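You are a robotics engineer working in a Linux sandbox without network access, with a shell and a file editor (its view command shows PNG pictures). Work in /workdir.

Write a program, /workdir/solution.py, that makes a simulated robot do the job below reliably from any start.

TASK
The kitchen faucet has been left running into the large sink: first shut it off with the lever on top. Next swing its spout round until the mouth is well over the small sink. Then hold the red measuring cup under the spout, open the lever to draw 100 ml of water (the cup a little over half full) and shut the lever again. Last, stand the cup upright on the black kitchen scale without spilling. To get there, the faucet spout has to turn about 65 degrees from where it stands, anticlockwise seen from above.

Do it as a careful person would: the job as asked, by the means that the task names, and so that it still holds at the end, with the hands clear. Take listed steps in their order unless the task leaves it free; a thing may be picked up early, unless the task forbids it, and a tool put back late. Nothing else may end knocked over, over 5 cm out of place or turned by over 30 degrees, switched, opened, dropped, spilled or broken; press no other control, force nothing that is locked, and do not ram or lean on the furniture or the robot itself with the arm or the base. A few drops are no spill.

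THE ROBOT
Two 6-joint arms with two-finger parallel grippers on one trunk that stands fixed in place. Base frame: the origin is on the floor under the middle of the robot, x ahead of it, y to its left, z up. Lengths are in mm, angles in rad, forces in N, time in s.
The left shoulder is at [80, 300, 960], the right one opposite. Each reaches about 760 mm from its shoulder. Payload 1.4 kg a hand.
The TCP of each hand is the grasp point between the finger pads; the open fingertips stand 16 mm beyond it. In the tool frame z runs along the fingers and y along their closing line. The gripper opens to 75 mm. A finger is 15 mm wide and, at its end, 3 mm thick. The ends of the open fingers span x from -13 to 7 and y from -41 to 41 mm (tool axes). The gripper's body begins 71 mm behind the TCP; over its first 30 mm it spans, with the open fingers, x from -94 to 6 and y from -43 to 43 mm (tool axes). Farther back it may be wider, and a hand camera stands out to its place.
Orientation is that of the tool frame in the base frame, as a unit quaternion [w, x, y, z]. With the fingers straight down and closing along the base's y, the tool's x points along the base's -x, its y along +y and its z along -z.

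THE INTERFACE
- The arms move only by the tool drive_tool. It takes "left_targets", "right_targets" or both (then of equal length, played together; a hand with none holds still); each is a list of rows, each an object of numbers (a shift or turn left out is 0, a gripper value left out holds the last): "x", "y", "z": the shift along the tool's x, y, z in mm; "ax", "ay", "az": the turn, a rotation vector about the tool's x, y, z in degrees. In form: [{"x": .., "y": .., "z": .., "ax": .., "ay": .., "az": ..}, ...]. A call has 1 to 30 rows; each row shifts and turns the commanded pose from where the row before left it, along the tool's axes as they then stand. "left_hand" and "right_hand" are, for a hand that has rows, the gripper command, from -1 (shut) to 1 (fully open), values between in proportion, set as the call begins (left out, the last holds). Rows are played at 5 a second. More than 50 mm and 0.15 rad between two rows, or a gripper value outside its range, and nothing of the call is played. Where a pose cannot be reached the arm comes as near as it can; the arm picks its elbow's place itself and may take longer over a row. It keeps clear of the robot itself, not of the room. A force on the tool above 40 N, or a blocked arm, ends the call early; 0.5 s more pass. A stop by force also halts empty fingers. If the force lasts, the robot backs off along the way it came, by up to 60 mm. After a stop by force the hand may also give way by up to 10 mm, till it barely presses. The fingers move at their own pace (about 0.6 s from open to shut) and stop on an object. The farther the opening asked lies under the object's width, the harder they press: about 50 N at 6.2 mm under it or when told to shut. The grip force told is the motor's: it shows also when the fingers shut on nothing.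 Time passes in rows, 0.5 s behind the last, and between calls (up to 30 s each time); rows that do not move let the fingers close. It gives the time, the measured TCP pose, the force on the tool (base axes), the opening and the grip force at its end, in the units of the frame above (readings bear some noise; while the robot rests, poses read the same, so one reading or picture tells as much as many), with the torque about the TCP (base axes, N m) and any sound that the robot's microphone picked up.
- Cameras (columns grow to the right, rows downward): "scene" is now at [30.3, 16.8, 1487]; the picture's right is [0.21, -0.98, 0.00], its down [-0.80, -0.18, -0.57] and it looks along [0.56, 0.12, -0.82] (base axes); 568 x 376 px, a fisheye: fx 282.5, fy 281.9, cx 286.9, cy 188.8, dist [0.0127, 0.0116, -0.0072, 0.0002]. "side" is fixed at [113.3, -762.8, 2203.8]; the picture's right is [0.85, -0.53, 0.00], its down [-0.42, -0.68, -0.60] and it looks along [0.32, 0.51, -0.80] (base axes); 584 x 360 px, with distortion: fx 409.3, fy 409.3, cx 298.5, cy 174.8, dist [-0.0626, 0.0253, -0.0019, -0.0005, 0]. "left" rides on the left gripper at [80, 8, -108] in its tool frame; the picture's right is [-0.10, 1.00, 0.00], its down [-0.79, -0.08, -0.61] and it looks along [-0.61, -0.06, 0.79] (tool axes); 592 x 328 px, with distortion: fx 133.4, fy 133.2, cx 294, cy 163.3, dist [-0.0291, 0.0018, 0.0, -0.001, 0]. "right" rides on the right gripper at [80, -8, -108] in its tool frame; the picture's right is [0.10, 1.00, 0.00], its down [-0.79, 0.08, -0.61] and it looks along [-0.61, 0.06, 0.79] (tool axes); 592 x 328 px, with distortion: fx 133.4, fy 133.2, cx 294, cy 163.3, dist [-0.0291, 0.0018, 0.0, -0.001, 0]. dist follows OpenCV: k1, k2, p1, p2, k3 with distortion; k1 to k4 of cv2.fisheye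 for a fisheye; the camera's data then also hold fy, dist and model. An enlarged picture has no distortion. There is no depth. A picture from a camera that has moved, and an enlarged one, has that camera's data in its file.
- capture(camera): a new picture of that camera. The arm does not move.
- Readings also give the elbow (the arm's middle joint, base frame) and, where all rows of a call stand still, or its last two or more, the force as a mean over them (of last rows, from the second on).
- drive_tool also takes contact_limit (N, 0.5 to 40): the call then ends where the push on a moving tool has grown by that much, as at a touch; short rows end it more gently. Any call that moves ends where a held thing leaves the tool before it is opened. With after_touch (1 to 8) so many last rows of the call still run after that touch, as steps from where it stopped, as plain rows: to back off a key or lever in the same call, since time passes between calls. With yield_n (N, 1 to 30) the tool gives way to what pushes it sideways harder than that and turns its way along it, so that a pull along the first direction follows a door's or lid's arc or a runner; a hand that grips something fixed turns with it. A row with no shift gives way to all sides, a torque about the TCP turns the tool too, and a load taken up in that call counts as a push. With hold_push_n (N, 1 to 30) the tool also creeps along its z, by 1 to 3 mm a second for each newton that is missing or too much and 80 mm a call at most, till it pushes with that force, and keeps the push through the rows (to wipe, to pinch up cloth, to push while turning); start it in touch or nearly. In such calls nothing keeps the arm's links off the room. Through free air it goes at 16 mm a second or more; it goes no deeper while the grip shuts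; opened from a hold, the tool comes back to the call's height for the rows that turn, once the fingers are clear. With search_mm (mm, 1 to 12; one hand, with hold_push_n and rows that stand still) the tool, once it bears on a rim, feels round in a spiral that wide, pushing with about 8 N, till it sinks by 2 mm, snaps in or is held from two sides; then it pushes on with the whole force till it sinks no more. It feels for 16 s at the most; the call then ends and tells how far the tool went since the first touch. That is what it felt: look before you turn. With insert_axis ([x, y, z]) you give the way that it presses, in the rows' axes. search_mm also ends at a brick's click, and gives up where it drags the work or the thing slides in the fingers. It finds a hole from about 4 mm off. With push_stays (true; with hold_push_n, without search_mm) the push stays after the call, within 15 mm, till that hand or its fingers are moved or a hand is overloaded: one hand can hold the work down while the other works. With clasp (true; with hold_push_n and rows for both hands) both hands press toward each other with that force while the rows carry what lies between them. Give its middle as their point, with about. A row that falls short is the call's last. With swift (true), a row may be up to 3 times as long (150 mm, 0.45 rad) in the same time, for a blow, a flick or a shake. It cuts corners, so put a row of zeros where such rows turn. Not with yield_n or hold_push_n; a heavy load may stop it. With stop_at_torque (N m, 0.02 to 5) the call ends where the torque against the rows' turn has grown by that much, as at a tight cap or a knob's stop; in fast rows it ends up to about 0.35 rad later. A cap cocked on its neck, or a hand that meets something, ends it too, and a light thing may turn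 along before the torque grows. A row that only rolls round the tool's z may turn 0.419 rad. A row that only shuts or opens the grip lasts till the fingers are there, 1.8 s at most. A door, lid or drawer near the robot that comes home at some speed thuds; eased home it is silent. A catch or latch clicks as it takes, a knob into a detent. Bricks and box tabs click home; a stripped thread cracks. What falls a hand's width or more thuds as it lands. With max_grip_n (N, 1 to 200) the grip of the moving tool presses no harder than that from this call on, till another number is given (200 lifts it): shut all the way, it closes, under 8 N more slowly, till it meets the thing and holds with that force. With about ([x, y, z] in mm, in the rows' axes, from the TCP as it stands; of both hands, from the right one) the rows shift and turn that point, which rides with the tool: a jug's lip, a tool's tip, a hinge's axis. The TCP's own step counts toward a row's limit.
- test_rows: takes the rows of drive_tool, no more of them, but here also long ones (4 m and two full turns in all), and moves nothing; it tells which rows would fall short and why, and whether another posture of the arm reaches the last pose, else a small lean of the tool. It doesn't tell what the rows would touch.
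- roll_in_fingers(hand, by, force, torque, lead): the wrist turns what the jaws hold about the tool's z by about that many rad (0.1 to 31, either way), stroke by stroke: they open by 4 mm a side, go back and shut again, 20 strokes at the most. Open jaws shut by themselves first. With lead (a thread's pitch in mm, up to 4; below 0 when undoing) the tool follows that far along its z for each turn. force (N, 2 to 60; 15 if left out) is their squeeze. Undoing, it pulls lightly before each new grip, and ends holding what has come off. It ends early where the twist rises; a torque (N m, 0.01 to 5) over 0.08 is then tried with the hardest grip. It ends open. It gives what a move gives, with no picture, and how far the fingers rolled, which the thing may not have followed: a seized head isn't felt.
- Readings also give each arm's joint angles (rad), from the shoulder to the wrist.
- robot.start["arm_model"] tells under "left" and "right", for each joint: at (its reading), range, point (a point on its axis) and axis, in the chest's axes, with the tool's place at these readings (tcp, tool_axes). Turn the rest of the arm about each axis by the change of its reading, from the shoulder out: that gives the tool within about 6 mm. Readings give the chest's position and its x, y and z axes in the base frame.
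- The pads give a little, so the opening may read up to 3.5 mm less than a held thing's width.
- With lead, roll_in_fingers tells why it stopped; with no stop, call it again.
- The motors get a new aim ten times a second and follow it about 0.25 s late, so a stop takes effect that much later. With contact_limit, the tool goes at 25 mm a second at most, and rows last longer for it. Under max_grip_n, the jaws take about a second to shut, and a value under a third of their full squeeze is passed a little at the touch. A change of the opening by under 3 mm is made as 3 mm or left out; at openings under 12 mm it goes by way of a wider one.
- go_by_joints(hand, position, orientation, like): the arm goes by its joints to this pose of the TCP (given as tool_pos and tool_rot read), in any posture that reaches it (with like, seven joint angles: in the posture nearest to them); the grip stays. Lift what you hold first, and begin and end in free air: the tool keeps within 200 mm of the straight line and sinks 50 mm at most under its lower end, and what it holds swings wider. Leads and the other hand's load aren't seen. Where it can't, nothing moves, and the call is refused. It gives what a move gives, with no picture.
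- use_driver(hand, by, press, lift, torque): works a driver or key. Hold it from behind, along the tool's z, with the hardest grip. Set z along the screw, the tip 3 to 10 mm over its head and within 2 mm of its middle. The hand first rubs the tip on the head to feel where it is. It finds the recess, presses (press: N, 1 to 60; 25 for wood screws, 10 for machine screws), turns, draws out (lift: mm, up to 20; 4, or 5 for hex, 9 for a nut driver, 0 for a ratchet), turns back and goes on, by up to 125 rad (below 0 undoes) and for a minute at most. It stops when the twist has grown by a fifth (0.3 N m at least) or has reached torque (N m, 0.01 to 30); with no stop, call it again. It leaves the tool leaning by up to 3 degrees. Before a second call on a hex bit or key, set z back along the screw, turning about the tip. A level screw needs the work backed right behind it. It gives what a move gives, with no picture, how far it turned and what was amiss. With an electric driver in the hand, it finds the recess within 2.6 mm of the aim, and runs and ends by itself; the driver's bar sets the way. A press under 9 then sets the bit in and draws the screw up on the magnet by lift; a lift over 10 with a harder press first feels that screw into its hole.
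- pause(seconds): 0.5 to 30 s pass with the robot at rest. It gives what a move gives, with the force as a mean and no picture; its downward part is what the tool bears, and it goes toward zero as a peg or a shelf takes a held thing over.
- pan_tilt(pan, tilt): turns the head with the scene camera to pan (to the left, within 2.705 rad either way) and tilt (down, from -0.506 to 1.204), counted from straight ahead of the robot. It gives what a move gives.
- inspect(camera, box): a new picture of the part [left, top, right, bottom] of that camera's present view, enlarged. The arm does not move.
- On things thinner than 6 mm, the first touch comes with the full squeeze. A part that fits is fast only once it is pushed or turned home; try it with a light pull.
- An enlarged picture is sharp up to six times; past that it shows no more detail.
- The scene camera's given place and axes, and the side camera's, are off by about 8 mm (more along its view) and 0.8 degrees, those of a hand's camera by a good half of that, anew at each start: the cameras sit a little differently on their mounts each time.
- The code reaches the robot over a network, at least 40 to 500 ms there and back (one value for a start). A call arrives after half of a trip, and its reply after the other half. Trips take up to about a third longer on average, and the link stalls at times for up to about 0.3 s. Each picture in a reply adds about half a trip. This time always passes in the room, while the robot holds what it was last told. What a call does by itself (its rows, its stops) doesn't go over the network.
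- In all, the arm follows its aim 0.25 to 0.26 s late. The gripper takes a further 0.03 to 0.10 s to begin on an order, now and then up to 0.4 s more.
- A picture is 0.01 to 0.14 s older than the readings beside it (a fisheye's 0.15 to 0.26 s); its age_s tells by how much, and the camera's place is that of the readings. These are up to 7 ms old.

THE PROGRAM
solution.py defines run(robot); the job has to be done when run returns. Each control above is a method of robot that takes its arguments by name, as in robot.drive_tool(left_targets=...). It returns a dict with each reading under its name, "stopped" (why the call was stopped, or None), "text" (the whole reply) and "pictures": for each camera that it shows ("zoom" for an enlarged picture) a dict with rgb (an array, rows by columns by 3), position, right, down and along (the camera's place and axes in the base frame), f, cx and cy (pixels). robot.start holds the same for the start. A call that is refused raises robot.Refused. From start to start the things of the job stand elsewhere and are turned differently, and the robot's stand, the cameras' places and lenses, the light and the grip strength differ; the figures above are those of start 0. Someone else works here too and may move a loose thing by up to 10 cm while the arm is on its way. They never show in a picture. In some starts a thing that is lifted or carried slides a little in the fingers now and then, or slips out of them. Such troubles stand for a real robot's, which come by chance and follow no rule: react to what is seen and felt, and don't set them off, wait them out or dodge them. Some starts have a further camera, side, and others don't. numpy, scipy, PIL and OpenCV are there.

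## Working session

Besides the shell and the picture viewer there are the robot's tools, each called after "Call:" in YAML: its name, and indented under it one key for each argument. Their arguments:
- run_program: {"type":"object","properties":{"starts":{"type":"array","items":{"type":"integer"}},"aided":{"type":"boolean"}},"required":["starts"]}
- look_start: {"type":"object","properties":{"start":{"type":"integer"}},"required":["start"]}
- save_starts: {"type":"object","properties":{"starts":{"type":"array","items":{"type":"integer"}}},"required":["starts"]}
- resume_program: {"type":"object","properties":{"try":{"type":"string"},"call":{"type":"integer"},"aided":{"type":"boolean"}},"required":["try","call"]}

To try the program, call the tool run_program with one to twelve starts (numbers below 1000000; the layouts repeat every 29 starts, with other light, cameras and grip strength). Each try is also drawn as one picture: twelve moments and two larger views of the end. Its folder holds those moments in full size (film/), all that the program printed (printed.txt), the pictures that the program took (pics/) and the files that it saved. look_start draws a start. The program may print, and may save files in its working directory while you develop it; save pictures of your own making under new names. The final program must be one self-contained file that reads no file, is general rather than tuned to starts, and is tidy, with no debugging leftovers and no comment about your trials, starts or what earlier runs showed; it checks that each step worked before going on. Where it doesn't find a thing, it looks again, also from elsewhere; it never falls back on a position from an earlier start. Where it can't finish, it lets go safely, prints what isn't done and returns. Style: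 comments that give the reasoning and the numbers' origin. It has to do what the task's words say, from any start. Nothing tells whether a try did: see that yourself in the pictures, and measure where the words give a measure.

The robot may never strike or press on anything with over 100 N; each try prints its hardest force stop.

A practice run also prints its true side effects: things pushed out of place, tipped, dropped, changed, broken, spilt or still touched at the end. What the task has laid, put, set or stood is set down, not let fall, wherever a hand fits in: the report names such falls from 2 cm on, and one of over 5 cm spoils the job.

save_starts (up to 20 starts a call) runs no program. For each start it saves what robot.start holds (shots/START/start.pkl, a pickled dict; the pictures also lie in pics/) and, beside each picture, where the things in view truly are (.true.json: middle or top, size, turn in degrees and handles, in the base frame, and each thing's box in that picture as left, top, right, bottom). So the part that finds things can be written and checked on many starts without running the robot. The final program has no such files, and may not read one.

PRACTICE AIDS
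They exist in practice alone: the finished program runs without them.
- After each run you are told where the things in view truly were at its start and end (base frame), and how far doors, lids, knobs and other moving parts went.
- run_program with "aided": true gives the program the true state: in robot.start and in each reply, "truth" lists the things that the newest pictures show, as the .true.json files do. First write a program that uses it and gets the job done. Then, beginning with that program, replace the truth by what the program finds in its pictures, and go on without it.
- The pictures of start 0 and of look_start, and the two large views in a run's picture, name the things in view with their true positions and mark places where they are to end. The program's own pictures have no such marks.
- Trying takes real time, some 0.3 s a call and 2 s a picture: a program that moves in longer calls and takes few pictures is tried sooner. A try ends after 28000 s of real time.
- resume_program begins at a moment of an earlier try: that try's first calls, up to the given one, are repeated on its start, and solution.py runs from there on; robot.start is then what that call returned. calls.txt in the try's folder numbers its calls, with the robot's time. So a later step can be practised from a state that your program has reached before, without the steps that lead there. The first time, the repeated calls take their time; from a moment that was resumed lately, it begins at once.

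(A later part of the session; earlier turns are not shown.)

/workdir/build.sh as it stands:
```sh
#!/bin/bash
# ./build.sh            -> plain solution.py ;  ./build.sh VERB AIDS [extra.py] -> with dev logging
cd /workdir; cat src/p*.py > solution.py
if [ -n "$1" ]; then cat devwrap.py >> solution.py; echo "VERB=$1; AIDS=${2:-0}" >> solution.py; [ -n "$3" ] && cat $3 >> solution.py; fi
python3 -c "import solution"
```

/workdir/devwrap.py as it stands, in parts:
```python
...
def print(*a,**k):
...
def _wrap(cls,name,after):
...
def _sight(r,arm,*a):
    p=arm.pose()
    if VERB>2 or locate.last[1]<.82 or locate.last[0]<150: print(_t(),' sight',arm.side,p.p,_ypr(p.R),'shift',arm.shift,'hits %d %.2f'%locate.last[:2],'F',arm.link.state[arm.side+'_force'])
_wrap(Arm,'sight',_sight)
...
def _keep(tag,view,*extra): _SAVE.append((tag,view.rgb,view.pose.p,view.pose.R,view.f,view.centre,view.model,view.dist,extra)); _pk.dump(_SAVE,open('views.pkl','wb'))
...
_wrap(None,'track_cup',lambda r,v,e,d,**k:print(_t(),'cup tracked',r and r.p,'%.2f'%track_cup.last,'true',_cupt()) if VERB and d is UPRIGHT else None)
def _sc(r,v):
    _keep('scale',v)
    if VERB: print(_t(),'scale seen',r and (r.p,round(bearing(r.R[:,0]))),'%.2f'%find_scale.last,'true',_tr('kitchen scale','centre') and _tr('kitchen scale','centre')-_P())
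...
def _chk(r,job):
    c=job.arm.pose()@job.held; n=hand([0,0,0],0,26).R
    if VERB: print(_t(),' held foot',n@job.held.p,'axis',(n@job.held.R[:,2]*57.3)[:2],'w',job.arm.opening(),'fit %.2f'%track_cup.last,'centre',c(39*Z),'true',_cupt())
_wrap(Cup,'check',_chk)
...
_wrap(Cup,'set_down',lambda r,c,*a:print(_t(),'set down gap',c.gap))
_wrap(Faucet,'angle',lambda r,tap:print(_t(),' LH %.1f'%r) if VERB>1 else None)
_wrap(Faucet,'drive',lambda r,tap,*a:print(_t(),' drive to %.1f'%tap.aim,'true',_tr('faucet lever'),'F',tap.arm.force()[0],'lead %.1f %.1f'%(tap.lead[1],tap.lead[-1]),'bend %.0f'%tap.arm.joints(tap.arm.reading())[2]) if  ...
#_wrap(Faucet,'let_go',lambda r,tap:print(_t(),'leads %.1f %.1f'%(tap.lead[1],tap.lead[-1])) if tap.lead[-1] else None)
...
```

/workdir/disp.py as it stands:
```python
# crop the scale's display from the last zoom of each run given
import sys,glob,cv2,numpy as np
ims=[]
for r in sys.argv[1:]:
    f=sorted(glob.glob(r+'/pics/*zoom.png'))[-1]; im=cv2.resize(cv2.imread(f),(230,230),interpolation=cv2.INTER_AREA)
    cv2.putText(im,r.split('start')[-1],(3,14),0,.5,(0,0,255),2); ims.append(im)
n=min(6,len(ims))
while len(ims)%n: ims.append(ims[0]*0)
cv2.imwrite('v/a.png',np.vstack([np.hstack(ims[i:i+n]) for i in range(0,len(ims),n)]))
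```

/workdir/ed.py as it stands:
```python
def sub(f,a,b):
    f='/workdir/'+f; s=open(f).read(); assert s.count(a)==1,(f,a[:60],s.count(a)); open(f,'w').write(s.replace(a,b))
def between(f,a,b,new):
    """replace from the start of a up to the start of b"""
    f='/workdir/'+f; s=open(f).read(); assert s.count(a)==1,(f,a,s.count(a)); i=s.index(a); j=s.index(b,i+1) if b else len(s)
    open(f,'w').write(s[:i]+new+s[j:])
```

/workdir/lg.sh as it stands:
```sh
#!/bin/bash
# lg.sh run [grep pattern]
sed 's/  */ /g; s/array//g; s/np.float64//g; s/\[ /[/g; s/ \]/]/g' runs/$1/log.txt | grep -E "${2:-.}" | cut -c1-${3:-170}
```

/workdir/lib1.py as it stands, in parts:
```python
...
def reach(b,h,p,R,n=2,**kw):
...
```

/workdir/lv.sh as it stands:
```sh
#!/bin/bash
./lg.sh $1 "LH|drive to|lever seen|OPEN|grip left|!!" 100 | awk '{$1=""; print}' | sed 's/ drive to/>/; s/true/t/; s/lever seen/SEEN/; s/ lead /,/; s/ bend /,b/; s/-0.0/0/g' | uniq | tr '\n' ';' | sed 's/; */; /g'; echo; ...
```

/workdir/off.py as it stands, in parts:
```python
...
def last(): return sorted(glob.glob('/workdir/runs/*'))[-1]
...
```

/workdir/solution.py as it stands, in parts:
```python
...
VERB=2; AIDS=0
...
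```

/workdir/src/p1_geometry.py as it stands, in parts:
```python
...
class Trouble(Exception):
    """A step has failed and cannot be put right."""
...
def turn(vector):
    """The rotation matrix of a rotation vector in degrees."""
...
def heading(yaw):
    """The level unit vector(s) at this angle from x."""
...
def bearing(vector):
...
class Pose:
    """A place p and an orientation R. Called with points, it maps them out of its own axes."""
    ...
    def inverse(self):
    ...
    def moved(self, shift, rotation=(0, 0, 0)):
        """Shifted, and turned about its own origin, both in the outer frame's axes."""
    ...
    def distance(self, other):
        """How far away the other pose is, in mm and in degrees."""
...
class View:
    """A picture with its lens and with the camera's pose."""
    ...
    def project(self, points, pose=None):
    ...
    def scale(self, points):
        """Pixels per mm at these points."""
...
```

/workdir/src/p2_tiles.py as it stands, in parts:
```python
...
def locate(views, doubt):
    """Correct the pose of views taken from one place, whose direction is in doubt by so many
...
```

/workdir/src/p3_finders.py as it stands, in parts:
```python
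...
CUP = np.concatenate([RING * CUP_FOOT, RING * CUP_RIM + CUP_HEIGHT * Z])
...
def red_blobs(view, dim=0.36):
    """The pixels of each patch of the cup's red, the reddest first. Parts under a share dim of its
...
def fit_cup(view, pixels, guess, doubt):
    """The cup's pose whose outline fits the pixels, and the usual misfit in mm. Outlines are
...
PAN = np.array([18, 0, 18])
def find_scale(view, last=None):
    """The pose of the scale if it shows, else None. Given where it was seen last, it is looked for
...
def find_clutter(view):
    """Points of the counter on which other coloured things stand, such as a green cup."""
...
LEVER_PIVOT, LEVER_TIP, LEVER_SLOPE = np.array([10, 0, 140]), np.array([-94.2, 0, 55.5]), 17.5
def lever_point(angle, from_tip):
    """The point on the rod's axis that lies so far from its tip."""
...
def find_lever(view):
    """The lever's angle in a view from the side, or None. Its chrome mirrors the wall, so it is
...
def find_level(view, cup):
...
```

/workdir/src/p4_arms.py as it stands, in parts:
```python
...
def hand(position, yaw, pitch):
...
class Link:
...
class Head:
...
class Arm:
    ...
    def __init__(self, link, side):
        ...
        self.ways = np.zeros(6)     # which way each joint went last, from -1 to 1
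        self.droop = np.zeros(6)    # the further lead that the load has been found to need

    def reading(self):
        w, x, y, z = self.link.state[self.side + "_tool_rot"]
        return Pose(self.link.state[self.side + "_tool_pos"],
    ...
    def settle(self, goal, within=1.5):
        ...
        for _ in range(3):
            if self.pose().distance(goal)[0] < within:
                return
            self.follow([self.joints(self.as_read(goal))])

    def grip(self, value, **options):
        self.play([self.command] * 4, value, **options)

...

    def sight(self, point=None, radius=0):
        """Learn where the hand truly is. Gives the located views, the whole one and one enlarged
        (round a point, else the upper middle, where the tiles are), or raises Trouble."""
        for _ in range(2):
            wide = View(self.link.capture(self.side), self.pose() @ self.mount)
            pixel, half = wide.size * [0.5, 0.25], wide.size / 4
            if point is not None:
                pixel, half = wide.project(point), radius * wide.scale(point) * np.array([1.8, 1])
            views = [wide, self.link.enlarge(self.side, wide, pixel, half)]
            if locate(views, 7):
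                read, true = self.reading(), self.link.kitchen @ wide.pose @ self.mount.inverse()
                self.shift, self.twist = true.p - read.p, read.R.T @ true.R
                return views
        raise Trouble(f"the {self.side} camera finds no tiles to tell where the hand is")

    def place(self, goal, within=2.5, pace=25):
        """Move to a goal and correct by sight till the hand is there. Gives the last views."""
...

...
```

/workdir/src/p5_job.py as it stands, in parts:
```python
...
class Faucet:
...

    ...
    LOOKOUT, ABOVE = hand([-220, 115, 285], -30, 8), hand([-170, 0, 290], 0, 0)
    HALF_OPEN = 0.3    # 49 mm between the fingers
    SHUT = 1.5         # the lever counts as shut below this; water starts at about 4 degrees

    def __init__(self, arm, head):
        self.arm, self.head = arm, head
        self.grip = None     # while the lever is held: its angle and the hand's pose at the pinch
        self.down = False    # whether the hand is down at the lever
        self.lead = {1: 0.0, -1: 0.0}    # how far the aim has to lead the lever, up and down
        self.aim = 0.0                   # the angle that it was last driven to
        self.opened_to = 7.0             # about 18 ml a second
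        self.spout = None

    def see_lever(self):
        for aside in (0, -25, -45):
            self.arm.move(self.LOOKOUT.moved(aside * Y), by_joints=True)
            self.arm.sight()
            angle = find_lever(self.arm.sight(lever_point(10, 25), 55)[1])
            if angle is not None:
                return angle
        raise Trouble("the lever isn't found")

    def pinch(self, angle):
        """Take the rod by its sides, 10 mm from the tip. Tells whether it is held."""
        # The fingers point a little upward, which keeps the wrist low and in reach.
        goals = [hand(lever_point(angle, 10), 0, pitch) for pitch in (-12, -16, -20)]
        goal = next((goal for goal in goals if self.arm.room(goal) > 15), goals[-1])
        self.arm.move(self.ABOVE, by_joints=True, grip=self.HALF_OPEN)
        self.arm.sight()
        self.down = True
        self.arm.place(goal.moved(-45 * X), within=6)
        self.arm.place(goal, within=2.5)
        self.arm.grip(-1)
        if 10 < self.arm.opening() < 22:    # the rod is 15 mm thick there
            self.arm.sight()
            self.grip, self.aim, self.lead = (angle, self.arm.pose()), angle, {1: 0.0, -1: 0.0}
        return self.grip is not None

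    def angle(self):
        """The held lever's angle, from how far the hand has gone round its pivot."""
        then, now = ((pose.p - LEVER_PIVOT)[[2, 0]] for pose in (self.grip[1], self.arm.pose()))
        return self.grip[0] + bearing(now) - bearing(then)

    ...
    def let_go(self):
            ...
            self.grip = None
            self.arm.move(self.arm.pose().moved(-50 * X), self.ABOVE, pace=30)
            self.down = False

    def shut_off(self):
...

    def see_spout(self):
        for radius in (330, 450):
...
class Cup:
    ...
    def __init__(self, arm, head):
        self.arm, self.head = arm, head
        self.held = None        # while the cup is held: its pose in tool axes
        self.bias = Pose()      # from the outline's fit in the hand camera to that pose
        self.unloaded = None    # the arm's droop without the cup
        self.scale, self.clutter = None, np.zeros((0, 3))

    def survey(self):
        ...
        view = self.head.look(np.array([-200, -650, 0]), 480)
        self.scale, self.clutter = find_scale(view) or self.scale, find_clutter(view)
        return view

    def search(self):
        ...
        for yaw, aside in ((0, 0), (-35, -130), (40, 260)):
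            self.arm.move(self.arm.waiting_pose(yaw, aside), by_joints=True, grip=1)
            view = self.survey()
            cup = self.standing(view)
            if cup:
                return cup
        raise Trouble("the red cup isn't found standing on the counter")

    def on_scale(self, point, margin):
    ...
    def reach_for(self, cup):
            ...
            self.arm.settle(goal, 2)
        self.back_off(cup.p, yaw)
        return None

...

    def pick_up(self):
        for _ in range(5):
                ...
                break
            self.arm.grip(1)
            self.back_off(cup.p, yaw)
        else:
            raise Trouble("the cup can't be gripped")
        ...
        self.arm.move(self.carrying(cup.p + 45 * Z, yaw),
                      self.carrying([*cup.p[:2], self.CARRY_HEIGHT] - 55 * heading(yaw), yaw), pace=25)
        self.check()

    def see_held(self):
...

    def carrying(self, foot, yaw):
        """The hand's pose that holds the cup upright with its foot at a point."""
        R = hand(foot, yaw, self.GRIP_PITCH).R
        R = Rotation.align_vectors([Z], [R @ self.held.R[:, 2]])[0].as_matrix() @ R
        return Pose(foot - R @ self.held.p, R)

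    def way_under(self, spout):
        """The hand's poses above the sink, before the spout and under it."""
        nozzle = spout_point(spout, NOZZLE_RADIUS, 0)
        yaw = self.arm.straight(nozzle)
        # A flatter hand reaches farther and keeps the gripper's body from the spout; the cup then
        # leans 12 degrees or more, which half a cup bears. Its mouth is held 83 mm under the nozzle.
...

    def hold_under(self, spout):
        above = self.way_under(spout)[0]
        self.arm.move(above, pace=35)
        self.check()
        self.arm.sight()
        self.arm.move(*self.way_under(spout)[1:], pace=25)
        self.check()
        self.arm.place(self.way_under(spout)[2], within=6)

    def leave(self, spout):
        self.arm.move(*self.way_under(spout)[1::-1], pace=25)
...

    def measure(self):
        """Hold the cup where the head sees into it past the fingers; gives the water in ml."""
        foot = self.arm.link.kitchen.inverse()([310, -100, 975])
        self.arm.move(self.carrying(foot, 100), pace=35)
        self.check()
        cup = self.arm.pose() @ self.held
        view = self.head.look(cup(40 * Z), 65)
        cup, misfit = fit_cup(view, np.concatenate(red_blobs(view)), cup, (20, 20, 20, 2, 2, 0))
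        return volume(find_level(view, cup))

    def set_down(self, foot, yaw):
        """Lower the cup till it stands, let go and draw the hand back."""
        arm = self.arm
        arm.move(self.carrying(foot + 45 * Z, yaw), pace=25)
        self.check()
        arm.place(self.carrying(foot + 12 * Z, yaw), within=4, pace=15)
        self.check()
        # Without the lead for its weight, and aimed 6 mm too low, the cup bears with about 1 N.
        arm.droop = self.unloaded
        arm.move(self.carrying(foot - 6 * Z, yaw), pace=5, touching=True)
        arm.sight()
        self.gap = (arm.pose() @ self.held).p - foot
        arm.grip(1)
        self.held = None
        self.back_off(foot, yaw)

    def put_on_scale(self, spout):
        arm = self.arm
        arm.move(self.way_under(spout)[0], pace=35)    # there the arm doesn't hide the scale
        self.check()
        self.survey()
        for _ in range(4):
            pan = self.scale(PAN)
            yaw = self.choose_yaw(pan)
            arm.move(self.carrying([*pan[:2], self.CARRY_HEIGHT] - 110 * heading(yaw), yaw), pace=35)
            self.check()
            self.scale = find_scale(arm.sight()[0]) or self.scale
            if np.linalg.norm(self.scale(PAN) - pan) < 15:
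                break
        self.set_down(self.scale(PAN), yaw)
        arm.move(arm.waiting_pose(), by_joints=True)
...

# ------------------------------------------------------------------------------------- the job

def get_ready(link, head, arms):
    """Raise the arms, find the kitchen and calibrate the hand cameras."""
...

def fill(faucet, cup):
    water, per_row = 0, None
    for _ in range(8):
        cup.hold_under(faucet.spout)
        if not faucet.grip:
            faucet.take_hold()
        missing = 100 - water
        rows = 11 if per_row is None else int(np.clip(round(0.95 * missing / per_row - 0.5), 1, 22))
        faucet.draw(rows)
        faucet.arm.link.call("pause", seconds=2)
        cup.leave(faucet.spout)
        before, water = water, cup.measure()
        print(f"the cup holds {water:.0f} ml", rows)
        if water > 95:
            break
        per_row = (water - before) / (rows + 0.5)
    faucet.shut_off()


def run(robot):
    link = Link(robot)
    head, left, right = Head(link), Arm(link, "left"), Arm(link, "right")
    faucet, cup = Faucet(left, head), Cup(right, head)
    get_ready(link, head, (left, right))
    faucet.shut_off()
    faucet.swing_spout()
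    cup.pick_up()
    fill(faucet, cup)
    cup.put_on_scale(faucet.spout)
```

```bash
cd /workdir && python3 - <<'E'
from ed import *
# ---- arms
sub('src/p4_arms.py','''        self.droop = np.zeros(6)    # the further lead that the load has been found to need
''','''        self.droop = np.zeros(6)    # the further lead that the load has been found to need
        self.blind = 0              # how many looks in a row have found no tiles
        self.tight = False          # whether the hand is close among things
''')
sub('src/p4_arms.py','''    def grip(self, value, **options):''','''    def retreat(self):
        """Draw the hand back from among things, first along its fingers and then upward."""
        if self.tight:
            now = self.pose()
            back = -heading(bearing(now.R[:, 2]))
            self.move(now.moved(60 * back + 25 * Z), now.moved(110 * back + 120 * Z), pace=25)
            self.tight = False

    def grip(self, value, **options):''')
between('src/p4_arms.py','    def sight(','    def place(','''    def sight(self, point=None, radius=0):
        """Learn where the hand truly is. Gives the whole view and one enlarged, round a point or
        else of the upper middle, where the tiles are."""
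        wide = View(self.link.capture(self.side), self.pose() @ self.mount)
        pixel, half = wide.size * [0.5, 0.25], wide.size / 4
        if point is not None:
            pixel, half = wide.project(point), radius * wide.scale(point) * np.array([1.8, 1])
        views = [wide, self.link.enlarge(self.side, wide, pixel, half)]
        self.blind = 0 if locate(views, 7) else self.blind + 1
        if self.blind > 2:    # the readings' error changes slowly, so a look or two can be missed
            raise Trouble(f"the {self.side} camera finds no tiles to tell where the hand is")
        read, true = self.reading(), self.link.kitchen @ wide.pose @ self.mount.inverse()
        self.shift, self.twist = true.p - read.p, read.R.T @ true.R
        return views

''')
sub('src/p4_arms.py','''            if self.pose().distance(goal)[0] < within:
                break
        return views''','''            if not self.blind and self.pose().distance(goal)[0] < within:
                break
        return views''')
# ---- faucet
between('src/p5_job.py','    HALF_OPEN = 0.3','    def see_spout','''    HALF_OPEN = 0.3    # 49 mm between the fingers
    SHUT = 1.5         # the lever counts as shut below this; water starts at about 3 degrees

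    def __init__(self, arm, head):
        self.arm, self.head = arm, head
        self.grip = None    # while the lever is held: its angle and the hand's pose at the pinch
        # The soft arm lets the held lever trail its aim by some 2 degrees each way.
        self.aim = self.shut_aim = 0.0    # the last aim, and the one that shuts the lever
        self.open_aim = 8.3               # gives about 20 ml a second
        self.spout = None

    def see_lever(self):
        for aside in (0, -25, -45):
            self.arm.move(self.LOOKOUT.moved(aside * Y), by_joints=True)
            self.arm.sight()
            angle = find_lever(self.arm.sight(lever_point(10, 25), 55)[1])
            if angle is not None and not self.arm.blind:
                return angle
        raise Trouble("the lever isn't found")

    def pinch(self, angle):
        """Take the rod by its sides, 10 mm from the tip. Tells whether it is held."""
        # The fingers point a little upward, which keeps the wrist low and in reach.
        goals = [hand(lever_point(angle, 10), 0, pitch) for pitch in (-12, -16, -20)]
        goal = next((goal for goal in goals if self.arm.room(goal) > 15), goals[-1])
        self.arm.move(self.ABOVE, by_joints=True, grip=self.HALF_OPEN)
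        self.arm.sight()
        self.arm.tight = True
        self.arm.place(goal.moved(-45 * X), within=6)
        self.arm.place(goal, within=2.5)
        self.arm.grip(-1)
        if not 10 < self.arm.opening() < 22:    # the rod is 15 mm thick there
            self.arm.grip(self.HALF_OPEN)
            self.arm.retreat()
            return False
        self.grip, self.aim, self.shut_aim = (angle, self.arm.pose()), angle, 2.0
        return True

    def angle(self):
        """The held lever's angle, from how far the hand has gone round its pivot."""
        then, now = ((pose.p - LEVER_PIVOT)[[2, 0]] for pose in (self.grip[1], self.arm.pose()))
        return self.grip[0] + bearing(now) - bearing(then)

    def drive(self, aims):
        """Take the held lever through these angles, a row each. Tells whether no force stopped it."""
        angle, pose = self.grip
        places = [LEVER_PIVOT + turn((aim - angle) * Y) @ (pose.p - LEVER_PIVOT) for aim in aims]
        try:
            self.arm.follow([self.arm.joints(self.arm.as_read(Pose(p, pose.R))) for p in places],
                            touching=True)
        except Bump:
            self.aim = self.angle()
            return False
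        self.aim = aims[-1]
        return True

    def shut(self):
        """Shut the held lever, feeling for its stop in small steps. Turning it reads 8 to 15 N along
        x; there the stretched arm is stiff, and each degree past the stop adds up to 10 N."""
        if self.aim > self.shut_aim:
            self.drive(np.linspace(self.aim, self.shut_aim, int((self.aim - self.shut_aim) / 2) + 2)[1:])
        for _ in range(14):
            near = self.angle() < 3
            if self.aim < -9 or self.arm.force()[0] > (18 if near else 30):
                break
            if not self.drive([self.aim - 0.8]) and near:
                break
        self.shut_aim = self.aim

    def let_go(self):
        """Shut the lever if it is held, and take the hand away."""
        if self.grip:
            self.shut()
            self.arm.ways[:] = 0    # with no lead left, the hand doesn't jump as it opens
            self.arm.play([self.arm.led(self.arm.joints(self.arm.reading()))])
            self.arm.grip(self.HALF_OPEN)
            self.grip = None
        self.arm.retreat()

    def shut_off(self):
        """Shut the lever till it is seen to be shut with the hand away."""
        for _ in range(4):
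            self.let_go()
            angle = self.see_lever()
            if angle < self.SHUT:
                return
            self.pinch(angle)
        raise Trouble("the lever doesn't stay shut")

    def take_hold(self):
        """Pinch the shut lever and learn the aim that presses it on its stop."""
        for _ in range(3):
            if self.grip or self.pinch(0):
                return self.shut()
            self.shut_off()
        raise Trouble("the lever can't be gripped")

    def draw(self, rows):
        """Open the lever for so many rows and shut it, in one call: the network can't stretch it."""
        shares = np.r_[0.2, 0.4, 0.6, 0.8, np.ones(rows), 0.62, 0.3, 0.1, 0]
        if not self.drive(self.shut_aim + shares * (self.open_aim - self.shut_aim)) or self.angle() > 1.5:
            self.shut()
        self.arm.link.call("pause", seconds=2)    # for the last drips

''')
sub('src/p5_job.py','''        arm.sight()
        arm.place(beside(first), within=6)''','''        arm.sight()
        arm.tight = True
        arm.place(beside(first), within=6)''')
sub('src/p5_job.py','''pace=30)
        arm.move(self.LOOKOUT, by_joints=True)''','''pace=30)
        arm.tight = False
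        arm.move(self.LOOKOUT, by_joints=True)''')
# ---- cup
sub('src/p5_job.py','''        self.scale, self.clutter = None, np.zeros((0, 3))
''','''        self.water = 0          # in ml; None till it has been measured anew
        self.scale, self.clutter = None, np.zeros((0, 3))
''')
sub('src/p5_job.py','''        self.scale, self.clutter = find_scale(view) or self.scale, find_clutter(view)
''','''        self.scale = find_scale(view) or find_scale(view, self.scale) or self.scale
        self.clutter = find_clutter(view)
''')
sub('src/p5_job.py','''            if cup:
                return cup
        raise Trouble("the red cup isn't found standing on the counter")''','''            if cup and self.scale:
                return cup
        raise Trouble("the scale isn't found" if cup else "the red cup isn't found standing")''')
sub('src/p5_job.py','''by_joints=True, grip=1)
        for stage, leeway''','''by_joints=True, grip=1)
        self.arm.tight = True
        for stage, leeway''')
between('src/p5_job.py','        self.back_off(cup.p, yaw)\n        return None','    def pick_up','''        self.arm.retreat()
        return None

''')
sub('src/p5_job.py','''            self.arm.grip(1)
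            self.back_off(cup.p, yaw)
''','''            self.arm.grip(1)
            self.arm.retreat()
''')
sub('src/p5_job.py','''55 * heading(yaw), yaw), pace=25)
        self.check()''','''55 * heading(yaw), yaw), pace=25)
        self.arm.tight = False
        self.check()''')
sub('src/p5_job.py','''        self.held = None
        raise Lost(''','''        self.held = self.water = None
        raise Lost(''')
between('src/p5_job.py','    def carrying(','    def way_under','''    def carrying(self, foot, yaw):
        """The hand's pose that holds the cup upright with its foot at a point. Where the cup has
        turned in the fingers, it is left leaning rather than the camera brought as low as its foot."""
        R = hand(foot, yaw, self.GRIP_PITCH).R
        R = Rotation.align_vectors([Z], [R @ self.held.R[:, 2]])[0].as_matrix() @ R
        for _ in range(20):
            if (R @ (self.arm.mount.p - self.held.p))[2] < 26:    # the camera is a 20 mm cube
                R = turn(heading(yaw + 90)) @ R
        return Pose(foot - R @ self.held.p, R)

''')
between('src/p5_job.py','    def hold_under(','    def measure','''    def hold_under(self, spout):
        self.arm.move(self.way_under(spout)[0], pace=35)
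        self.check()
        self.arm.sight()
        self.arm.tight = True
        self.arm.move(*self.way_under(spout)[1:], pace=25)
        self.check()
        self.arm.place(self.way_under(spout)[2], within=6)

''')
between('src/p5_job.py','    def measure','# ------------------------------------------------------------------------------------- the job','''    def measure(self):
        """Hold the cup where the head sees into it past the fingers, and note the water in it."""
        self.arm.retreat()
        foot = self.arm.link.kitchen.inverse()([310, -100, 975])
        self.arm.move(self.carrying(foot, 100), pace=35)
        self.check()
        cup = self.arm.pose() @ self.held
        view = self.head.look(cup(40 * Z), 70)
        patches = red_blobs(view)    # a finger may cut the cup in two
        if not patches:
            raise Trouble("the head doesn't see the held cup")
        cup, _ = fit_cup(view, np.concatenate(patches), cup, (20, 20, 20, 2, 2, 0))
        self.water = volume(find_level(view, cup))

    def set_down(self, foot, yaw):
        """From just above, lower the cup till it stands, let go and draw the hand back."""
        arm = self.arm
        # Without the lead for its weight, and aimed 6 mm too low, the cup bears with about 1 N.
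        arm.droop = self.unloaded
        for depth in (6, 12, 18):
            arm.move(self.carrying(foot - depth * Z, yaw), pace=5, touching=True)
            arm.sight()
            self.gap = (arm.pose() @ self.held).p - foot
            if (arm.pose() @ self.held)(CUP)[:, 2].min() < foot[2] + 3:
                break
        arm.grip(1)
        self.held = None
        arm.retreat()

    def hover(self, foot, yaw):
        """Bring the cup 18 mm above a point. Gives the hand camera's view from there."""
        self.arm.tight = True
        self.arm.move(self.carrying(foot + 50 * Z, yaw), pace=25)
        self.check()
        view = self.arm.place(self.carrying(foot + 18 * Z, yaw), within=4, pace=15)[0]
        self.check()
        return view

    def scale_stays(self, view):
        """Note where the view shows the scale; tells whether that is where it was."""
        before, self.scale = self.scale, find_scale(view, self.scale) or self.scale
        return np.linalg.norm(self.scale(PAN) - before(PAN)) < 20

    def put_on_scale(self):
        for _ in range(5):
            pan = self.scale(PAN)
            yaw = self.choose_yaw(pan)
            self.arm.move(self.carrying([*pan[:2], self.CARRY_HEIGHT] - 110 * heading(yaw), yaw), pace=35)
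            self.check()
            if not self.scale_stays(self.arm.sight()[0]):
                continue
            pan = self.scale(PAN)
            if self.scale_stays(self.hover(pan, yaw)):
                self.set_down(pan, yaw)
                if np.linalg.norm(self.search().p - self.scale(PAN)) < 45:
                    return
                raise Trouble("the cup isn't on the middle of the scale")
            self.arm.retreat()
        raise Trouble("the scale doesn't stay where it was seen")


''')
between('src/p5_job.py','def fill(faucet, cup):',None,'''def fill(faucet, cup):
    """Draw the water in short pulses, coming up to 100 ml from below; each tells the next its length."""
    per_row = 7.0    # ml; on the high side till it has been measured
    for _ in range(10):
        if not cup.held:
            cup.pick_up()
        if cup.water is None:
            cup.measure()
        before, missing = cup.water, WANTED - cup.water
        if missing < 5:
            faucet.shut_off()
            return
        # The flow varies by 15 in 100, so only a small rest is drawn in full. The lever's ways up
        # and down let through as much as a row and a half.
        rows = int(np.clip(round(max(0.7 * missing, min(missing, 25)) / per_row - 1.5), 1, 20))
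        cup.hold_under(faucet.spout)
        faucet.take_hold()
        cup.water = None
        faucet.draw(rows)
        cup.measure()
        print(f"the cup holds {cup.water:.0f} ml", rows, faucet.open_aim)
        per_row = (cup.water - before) / (rows + 1.5)
        if not 2.5 < per_row < 6:
            change = np.clip((4.5 - per_row) / 1.4, -2, 2)    # a degree adds 1.4 ml a row
            faucet.open_aim += change
            per_row = max(per_row + 1.4 * change, 4.5)
    raise Trouble("the water doesn't come to 100 ml")


def serve(faucet, cup):
    fill(faucet, cup)
    faucet.arm.move(faucet.arm.waiting_pose(), by_joints=True)
    cup.put_on_scale()


def run(robot):
    link = Link(robot)
    head, left, right = Head(link), Arm(link, "left"), Arm(link, "right")
    faucet, cup = Faucet(left, head), Cup(right, head)
    get_ready(link, head, (left, right))
    faucet.shut_off()
    faucet.swing_spout()
    serve(faucet, cup)
''')
sub('src/p5_job.py','''def get_ready(''','''WANTED = 100    # ml


def get_ready(''')
sub('devwrap.py',"'lead %.1f %.1f'%(tap.lead[1],tap.lead[-1]),'bend","'LH %.1f'%_ang(tap),'bend")
sub('devwrap.py',"_wrap(Faucet,'angle'","_ang=Faucet.angle\n#_wrap(Faucet,'angle'")
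sub('devwrap.py',"def _sc(r,v):\n    _keep('scale',v)","def _sc(r,v,last=None):")
sub('devwrap.py',"if VERB>2 or locate","if VERB>2 or arm.blind or locate")
sub('devwrap.py',"or locate.last[0]<150","or locate.last[0]<90")
E
cat > x1.py <<'E'
_vol=volume
volume=lambda l:100
Faucet.draw=lambda self,rows:None
E
./build.sh 2 0 x1.py
```

```text
(no output)
```

Call:
run_program:
  starts: [6,8,9]
  aided: true

```text
start 6: the program ran to its end; ended at 156 s after 165 calls; force stops 0; side effects: none; picture: runs/018_start6/film.png
truly, at the start (base frame, mm): faucet lever middle [789.0, 250.0, 1071.0], turned to 20.0 degrees (shut 0.0, open 32.0); faucet spout middle [693.0, 291.0, 1029.0], turned to -22.0 degrees (shut -22.0, open 62.0); measuring cup middle [679.0, -206.0, 949.0], turned 127.0 degrees; kitchen scale pan top [644.0, -380.0, 928.0], turned -90.0 degrees; kitchen scale tare button middle [540.0, -435.0, 929.0], slid to -0.0 (shut 0.0, open 2.0); kitchen scale middle [626.0, -380.0, 919.0], turned -90.0 degrees; lime peel middle [435.0, -817.0, 923.0], turned 15.0 degrees; dessert plate middle [435.0, -850.0, 920.0], turned 0.0 degrees; orange peel middle [409.0, -865.0, 923.0], turned 14.0 degrees
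truly, at the end (base frame, mm): faucet lever middle [782.0, 250.0, 1064.0], turned to -0.0 degrees (shut 0.0, open 32.0); faucet spout middle [715.0, 174.0, 1029.0], turned to 43.5 degrees (shut -22.0, open 62.0); measuring cup middle [654.0, -382.0, 967.0], turned 104.0 degrees; kitchen scale pan top [644.0, -380.0, 928.0], turned -90.0 degrees; kitchen scale tare button middle [540.0, -435.0, 929.0], slid to -0.0 (shut 0.0, open 2.0); kitchen scale middle [626.0, -380.0, 919.0], turned -90.0 degrees; lime peel middle [435.0, -817.0, 923.0], turned 15.0 degrees
truly, parts that move: faucet lever turns from 0 (shut) to 32 (open) degrees: 20 at the start, -0 to 20 on the way, -0 at the end; faucet spout turns from -22 (shut) to 62 (open) degrees: -22 at the start, -22 to 43.5 on the way, 43.5 at the end; kitchen scale tare button slides from 0 (shut) to 2 (open) mm: -0 at the start, -0 to -0 on the way, -0 at the end; blind vane seventeen turns from 0 (shut) to 70 (open) degrees: 0 at the start, 0 to 0 on the way, 0 at the end; blind vane eighteen turns from 0 (shut) to 70 (open) degrees: 0 at the start, 0 to 0 on the way, 0 at the end; blind vane sixteen turns from 0 (shut) to 70 (open) degrees: 0 at the start, 0 to 0 on the way, 0 at the end; blind vane fifteen turns from 0 (shut) to 70 (open) degrees: 0 at the start, 0 to 0 on the way, 0 at the end; blind vane nineteen turns from 0 (shut) to 70 (open) degrees: 0 at the start, 0 to 0 on the way, 0 at the end
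the cup holds 100 ml 8 8.3; calls 165 155.4

start 8: the program ran to its end; ended at 188 s after 172 calls; force stops 0; side effects: none; picture: runs/018_start8/film.png
truly, at the start (base frame, mm): faucet lever middle [789.0, 250.0, 1071.0], turned to 20.0 degrees (shut 0.0, open 32.0); faucet spout middle [693.0, 291.0, 1029.0], turned to -22.0 degrees (shut -22.0, open 62.0); measuring cup middle [629.0, -184.0, 949.0], turned -179.0 degrees; kitchen scale pan top [605.0, -380.0, 928.0], turned -90.0 degrees; kitchen scale tare button middle [501.0, -435.0, 929.0], slid to -0.0 (shut 0.0, open 2.0); kitchen scale middle [587.0, -380.0, 919.0], turned -90.0 degrees; lime peel middle [435.0, -817.0, 923.0], turned 15.0 degrees
truly, at the end (base frame, mm): faucet lever middle [782.0, 250.0, 1064.0], turned to -0.0 degrees (shut 0.0, open 32.0); faucet spout middle [714.0, 176.0, 1029.0], turned to 42.7 degrees (shut -22.0, open 62.0); measuring cup middle [604.0, -381.0, 967.0], turned 161.0 degrees; kitchen scale pan top [605.0, -380.0, 928.0], turned -90.0 degrees; kitchen scale tare button middle [501.0, -435.0, 929.0], slid to -0.0 (shut 0.0, open 2.0); kitchen scale middle [587.0, -380.0, 919.0], turned -90.0 degrees; lime peel middle [435.0, -817.0, 923.0], turned 15.0 degrees
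truly, parts that move: faucet lever turns from 0 (shut) to 32 (open) degrees: 20 at the start, -0 to 20 on the way, -0 at the end; faucet spout turns from -22 (shut) to 62 (open) degrees: -22 at the start, -22 to 42.7 on the way, 42.7 at the end; kitchen scale tare button slides from 0 (shut) to 2 (open) mm: -0 at the start, -0 to -0 on the way, -0 at the end; blind vane seventeen turns from 0 (shut) to 70 (open) degrees: 0 at the start, 0 to 0 on the way, 0 at the end; blind vane eighteen turns from 0 (shut) to 70 (open) degrees: 0 at the start, 0 to 0 on the way, 0 at the end; blind vane sixteen turns from 0 (shut) to 70 (open) degrees: 0 at the start, 0 to 0 on the way, 0 at the end; sponge drawer slides from 0 (shut) to 390 (open) mm: 0 at the start, 0 to 0 on the way, 0 at the end; disposal switch turns from 0 (shut) to 36 (open) degrees: -0 at the start, -0 to -0 on the way, -0 at the end
the cup holds 100 ml 8 8.3; calls 172 187.4

start 9: the program ran to its end; ended at 192 s after 153 calls; force stops 0; side effects: none; picture: runs/018_start9/film.png
truly, at the start (base frame, mm): faucet lever middle [839.0, 250.0, 1071.0], turned to 20.0 degrees (shut 0.0, open 32.0); faucet spout middle [743.0, 291.0, 1029.0], turned to -22.0 degrees (shut -22.0, open 62.0); measuring cup middle [489.0, -246.0, 949.0], turned -84.0 degrees; kitchen scale pan top [618.0, -503.0, 928.0], turned -90.0 degrees; kitchen scale tare button middle [514.0, -558.0, 929.0], slid to -0.0 (shut 0.0, open 2.0); kitchen scale middle [600.0, -503.0, 919.0], turned -90.0 degrees; sponge drawer middle [592.0, -415.0, 675.0], slid to 0.0 (shut 0.0, open 390.0)
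truly, at the end (base frame, mm): faucet lever middle [832.0, 250.0, 1064.0], turned to 0.0 degrees (shut 0.0, open 32.0); faucet spout middle [763.0, 177.0, 1029.0], turned to 41.7 degrees (shut -22.0, open 62.0); measuring cup middle [621.0, -506.0, 967.0], turned -111.0 degrees; kitchen scale pan top [618.0, -503.0, 928.0], turned -90.0 degrees; kitchen scale tare button middle [514.0, -558.0, 929.0], slid to -0.0 (shut 0.0, open 2.0); kitchen scale middle [600.0, -503.0, 919.0], turned -90.0 degrees
truly, parts that move: faucet lever turns from 0 (shut) to 32 (open) degrees: 20 at the start, -0 to 20 on the way, 0 at the end; faucet spout turns from -22 (shut) to 62 (open) degrees: -22 at the start, -22 to 41.7 on the way, 41.7 at the end; kitchen scale tare button slides from 0 (shut) to 2 (open) mm: -0 at the start, -0 to -0 on the way, -0 at the end; sponge drawer slides from 0 (shut) to 390 (open) mm: 0 at the start, 0 to 0 on the way, 0 at the end; blind vane seventeen turns from 0 (shut) to 70 (open) degrees: 0 at the start, 0 to 0 on the way, 0 at the end; blind vane eighteen turns from 0 (shut) to 70 (open) degrees: 0 at the start, 0 to 0 on the way, 0 at the end; blind vane sixteen turns from 0 (shut) to 70 (open) degrees: 0 at the start, 0 to 0 on the way, 0 at the end; disposal switch turns from 0 (shut) to 36 (open) degrees: -0 at the start, -0 to -0 on the way, -0 at the end
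the cup holds 100 ml 8 8.3; calls 153 191.3
```

```bash
cd /workdir && sed -i 's/ lead \/,\//  LH \/,\//' lv.sh; for s in 6 8 9; do ./lv.sh 018_start$s | cut -c1-900; ./lg.sh 018_start$s "held|level|gap|sight" 150 | sed 's/centre.*true//; s/held foot//; s/fit [0-9.]*//' | cut -c1-110; done; python3 disp.py runs/018*; python3 mont.py v/a.png 3 0.75 $(for s in 6 8 9; do ls runs/018_start$s/pics/*zoom.png | tail -1; done)
```

```text
 SEEN 20.75 t 20.0; grip left -1 16.2; > 2.0 t 2.5 F 12.2 LH 3.7,b71; > 1.2 t 1.0 F 13.9 LH 2.4,b71; > 0.4 t 0.5 F 9.9 LH 1.9,b71; > -0.4 t 0 F 12.8 LH 1.4,b72; > -1.2 t 0 F 15.4 LH 1.2,b72; > -2.0 t 0 F 21.0 LH 1.3,b72; grip left 0.3 48.2; SEEN -0.5 t 0.0; grip left -1 16.2; > -0.8 t 0.0 F 0.5 LH 0.1,b72; > -1.6 t 0 F 5.7 LH 0.3,b72; > -2.4 t 0 F 6.2 LH 0.2,b72; > -3.2 t 0 F 13.4 LH 0.3,b72; > -4.0 t 0 F 14.2 LH 0.2,b72; > -4.8 t 0 F 19.4 LH 0.2,b72; > -5.6 t 0 F 20.3 LH 0.0,b73; grip left 0.3 48.2; SEEN 0.0 t 0; 

 24.4 sight left [-49.9 -2.4 217.5] [-0.1 -11.7 0.1] shift [5.4 -1. -11.8] hits 82 0.98 F [1.0, -0.1, 0.5]
 27.3 sight left [-50.2 -1.5 216.7] [-0. -11.8 -0.2] shift [5.4 -2.4 -12.4] hits 84 0.97 F [4.1, -0.4, 0.5]
 30.2 sight left [-50.2 0.8 216.6] [-0. -11.9 -0.2] shift [5.2 -1.7 -13.1] hits 85 0.94 F [0.9, 0.5, -1.6]
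 84.8  [-2.9 -1. -57.1] axis [1.5 0.1] w 62.7   (([-168., -465., 125.]), 1)
 87.6  [-2.5 -1. -57.1] axis [1.1 0.1] w 62.7   (([-273., -235., 116.]), 1)
 91.6  [-2.5 -1.1 -57.] axis [0.8 0.1] w 62.7   (([-160., -157., -14.]), 12)
116.5  [-4.1 -0.7 -57.3] axis [2. 0.1] w 62.7   (([-478., -357., 98.]), 3)
119.3 level 0 0.02 cup [-476.6 -359.6 53.6] axis [1.3 2.7 57.2] true (([-478., -357., 98.]), 3)
137.2  [-2.5 -1. -56.7] axis [0.3 0.1] w 61.3   (([-262., -616., 138.]), 4)
140.4  [-2.3 -1. -56.7] axis [0.1 0.1] w 61.3   (([-146., -631., 108.]), 1)
143.0  [-2.8 -0.8 -57.] axis [0.8 0.1] w 61.3   (([-146., -631., 75.]), 1)
150.7 set down gap [4.5 -0.6 0.7]
 SEEN 20.5 t 20.0; grip left -1 16.2; > 2.0 t 3.0 F 12.1 LH 4.2,b67; > 1.2 t 2.4 F 10.3 LH 3.7,b67; > 0.4 t 2.2 F 12.3 LH 3.3,b67; > -0.4 t 1.9 F 11.2 LH 3.0,b67; > -1.2 t 0.6 F 10.3 LH 1.6,b68; > -2.0 t 0.1 F 10.6 LH 1.1,b68; > -2.8 t 0 F 16.9 LH 1.0,b69; > -3.6 t 0 F 18.0 LH 1.0,b69; > -4.4 t 0 F 23.9 LH 1.1,b69; grip left 0.3 48.2; SEEN 0.0 t 0.0; grip left -1 16.2; > -0.8 t 0.0 F -0.7 LH 0.0,b68; > -1.6 t 0 F 2.7 LH 0,b69; > -2.4 t 0 F 7.1 LH 0.1,b69; > -3.2 t 0 F 8.6 LH 0.1,b69; > -4.0 t 0 F 15.9 LH 0.2,b69; > -4.8 t 0 F 11.9 LH -0.1,b69; > -5.6 t 0 F 16.2 LH 0,b69; > -6.4 t 0 F 14.9 LH -0.1,b69; > -7.2 t 0 F 20.6 LH -0.1,b70; > -8.0 t 0 F 22.7 LH -0.1,b70; grip left 0.3 48.2; SEEN 0.5 t 0; 

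 26.7 sight left [-50.7 -2.3 219.8] [-0.1 -12.2 0.] shift [7.7 3.8 1.1] hits 81 0.99 F [-7.1, 0.9, -1.1]
 28.4 sight left [-50.8 -2.2 216.9] [-0.2 -11.8 0.1] shift [7.7 2.1 0.3] hits 81 0.98 F [2.4, -0.5, 1.2]
 32.2 sight left [-49.6 1.9 216.8] [0.2 -11.5 -0.1] shift [8.6 2.4 0.6] hits 84 0.98 F [1.1, 0.0, -0.5]
102.9  [0.5 -0. -56.] axis [-0.5 0.2] w 62.7   (([-221., -445., 135.]), 0)
105.9  [0.9 -0.1 -55.8] axis [0.2 0.2] w 62.7   (([-274., -237., 119.]), 0)
110.9  [1. -0.3 -55.9] axis [0.5 0.2] w 62.7   (([-160., -154., -14.]), 12)
144.1  [-1.4 0.3 -56.5] axis [1.6 0.2] w 62.7   (([-499., -357., 112.]), 2)
147.5 level 0 0.02 cup [-502.1 -355.9 72.2] axis [3.1 -0.8 57.2] true (([-499., -357., 112.]), 2)
166.8  [0.8 0.1 -55.7] axis [-0.9 0.2] w 62.7   (([-310., -610., 138.]), 2)
170.6  [0.8 0.3 -55.6] axis [-0.9 0.2] w 62.7   (([-190., -628., 110.]), 1)
172.9  [0.4 0.2 -56.1] axis [-0.4 0.2] w 62.7   (([-193., -629., 74.]), 2)
182.3 set down gap [0.4 0.3 -0.2]
 SEEN 21.0 t 20.0; grip left -1 16.1; > 2.0 t 2.1 F 12.1 LH 4.0,b46; > 1.2 t 1.2 F 10.9 LH 3.1,b47; > 0.4 t 0.2 F 2.9 LH 2.1,b47; > -0.4 t 0 F 14.7 LH 2.2,b47; > -1.2 t 0 F 19.0 LH 2.1,b48; grip left 0.3 49.1; SEEN 0.75 t 0.0; grip left -1 16.2; > -0.8 t 0 F 7.4 LH 0.2,b48; > -1.6 t 0 F 9.1 LH 0.3,b48; > -2.4 t 0 F 13.2 LH 0.2,b49; > -3.2 t 0 F 20.8 LH 0.2,b49; > -4.0 t 0 F 21.5 LH 0.2,b49; grip left 0.3 48.4; SEEN 0.75 t 0.0; 

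 32.7 sight left [-49.6 -0.1 218.] [0.1 -11.9 -0.2] shift [-5.1 1.8 -3.] hits 80 0.99 F [3.6, -0.7, 1.7]
105.0  [-0.3 -0.3 -53.2] axis [0.6 0.4] w 63.2   (([-412., -504., 131.]), 1)
109.2  [-0.6 -0.4 -53.1] axis [0.1 0.4] w 63.2   (([-280., -234., 116.]), 1)
114.9  [0.4 -0.4 -53.] axis [-0.6 0.4] w 63.2   (([-162., -152., -18.]), 13)
144.2  [-1.9 0.2 -53.4] axis [1.2 0.4] w 63.2   (([-535., -350., 118.]), 4)
148.2 level 0 0.02 cup [-540.2 -349.7 79.5] axis [5.7 -0.4 57.] true (([-535., -350., 118.]), 4)
168.8  [-1.4 -0.1 -53.4] axis [1.5 0.4] w 63.2   (([-337., -704., 139.]), 2)
173.2  [-1.2 -0. -53.2] axis [1. 0.4] w 63.2   (([-226., -752., 107.]), 2)
175.8  [-1.7 -0. -53.4] axis [1.5 0.4] w 63.2   (([-227., -753., 74.]), 1)
186.2 set down gap [3.7 -1. 0.6]
```

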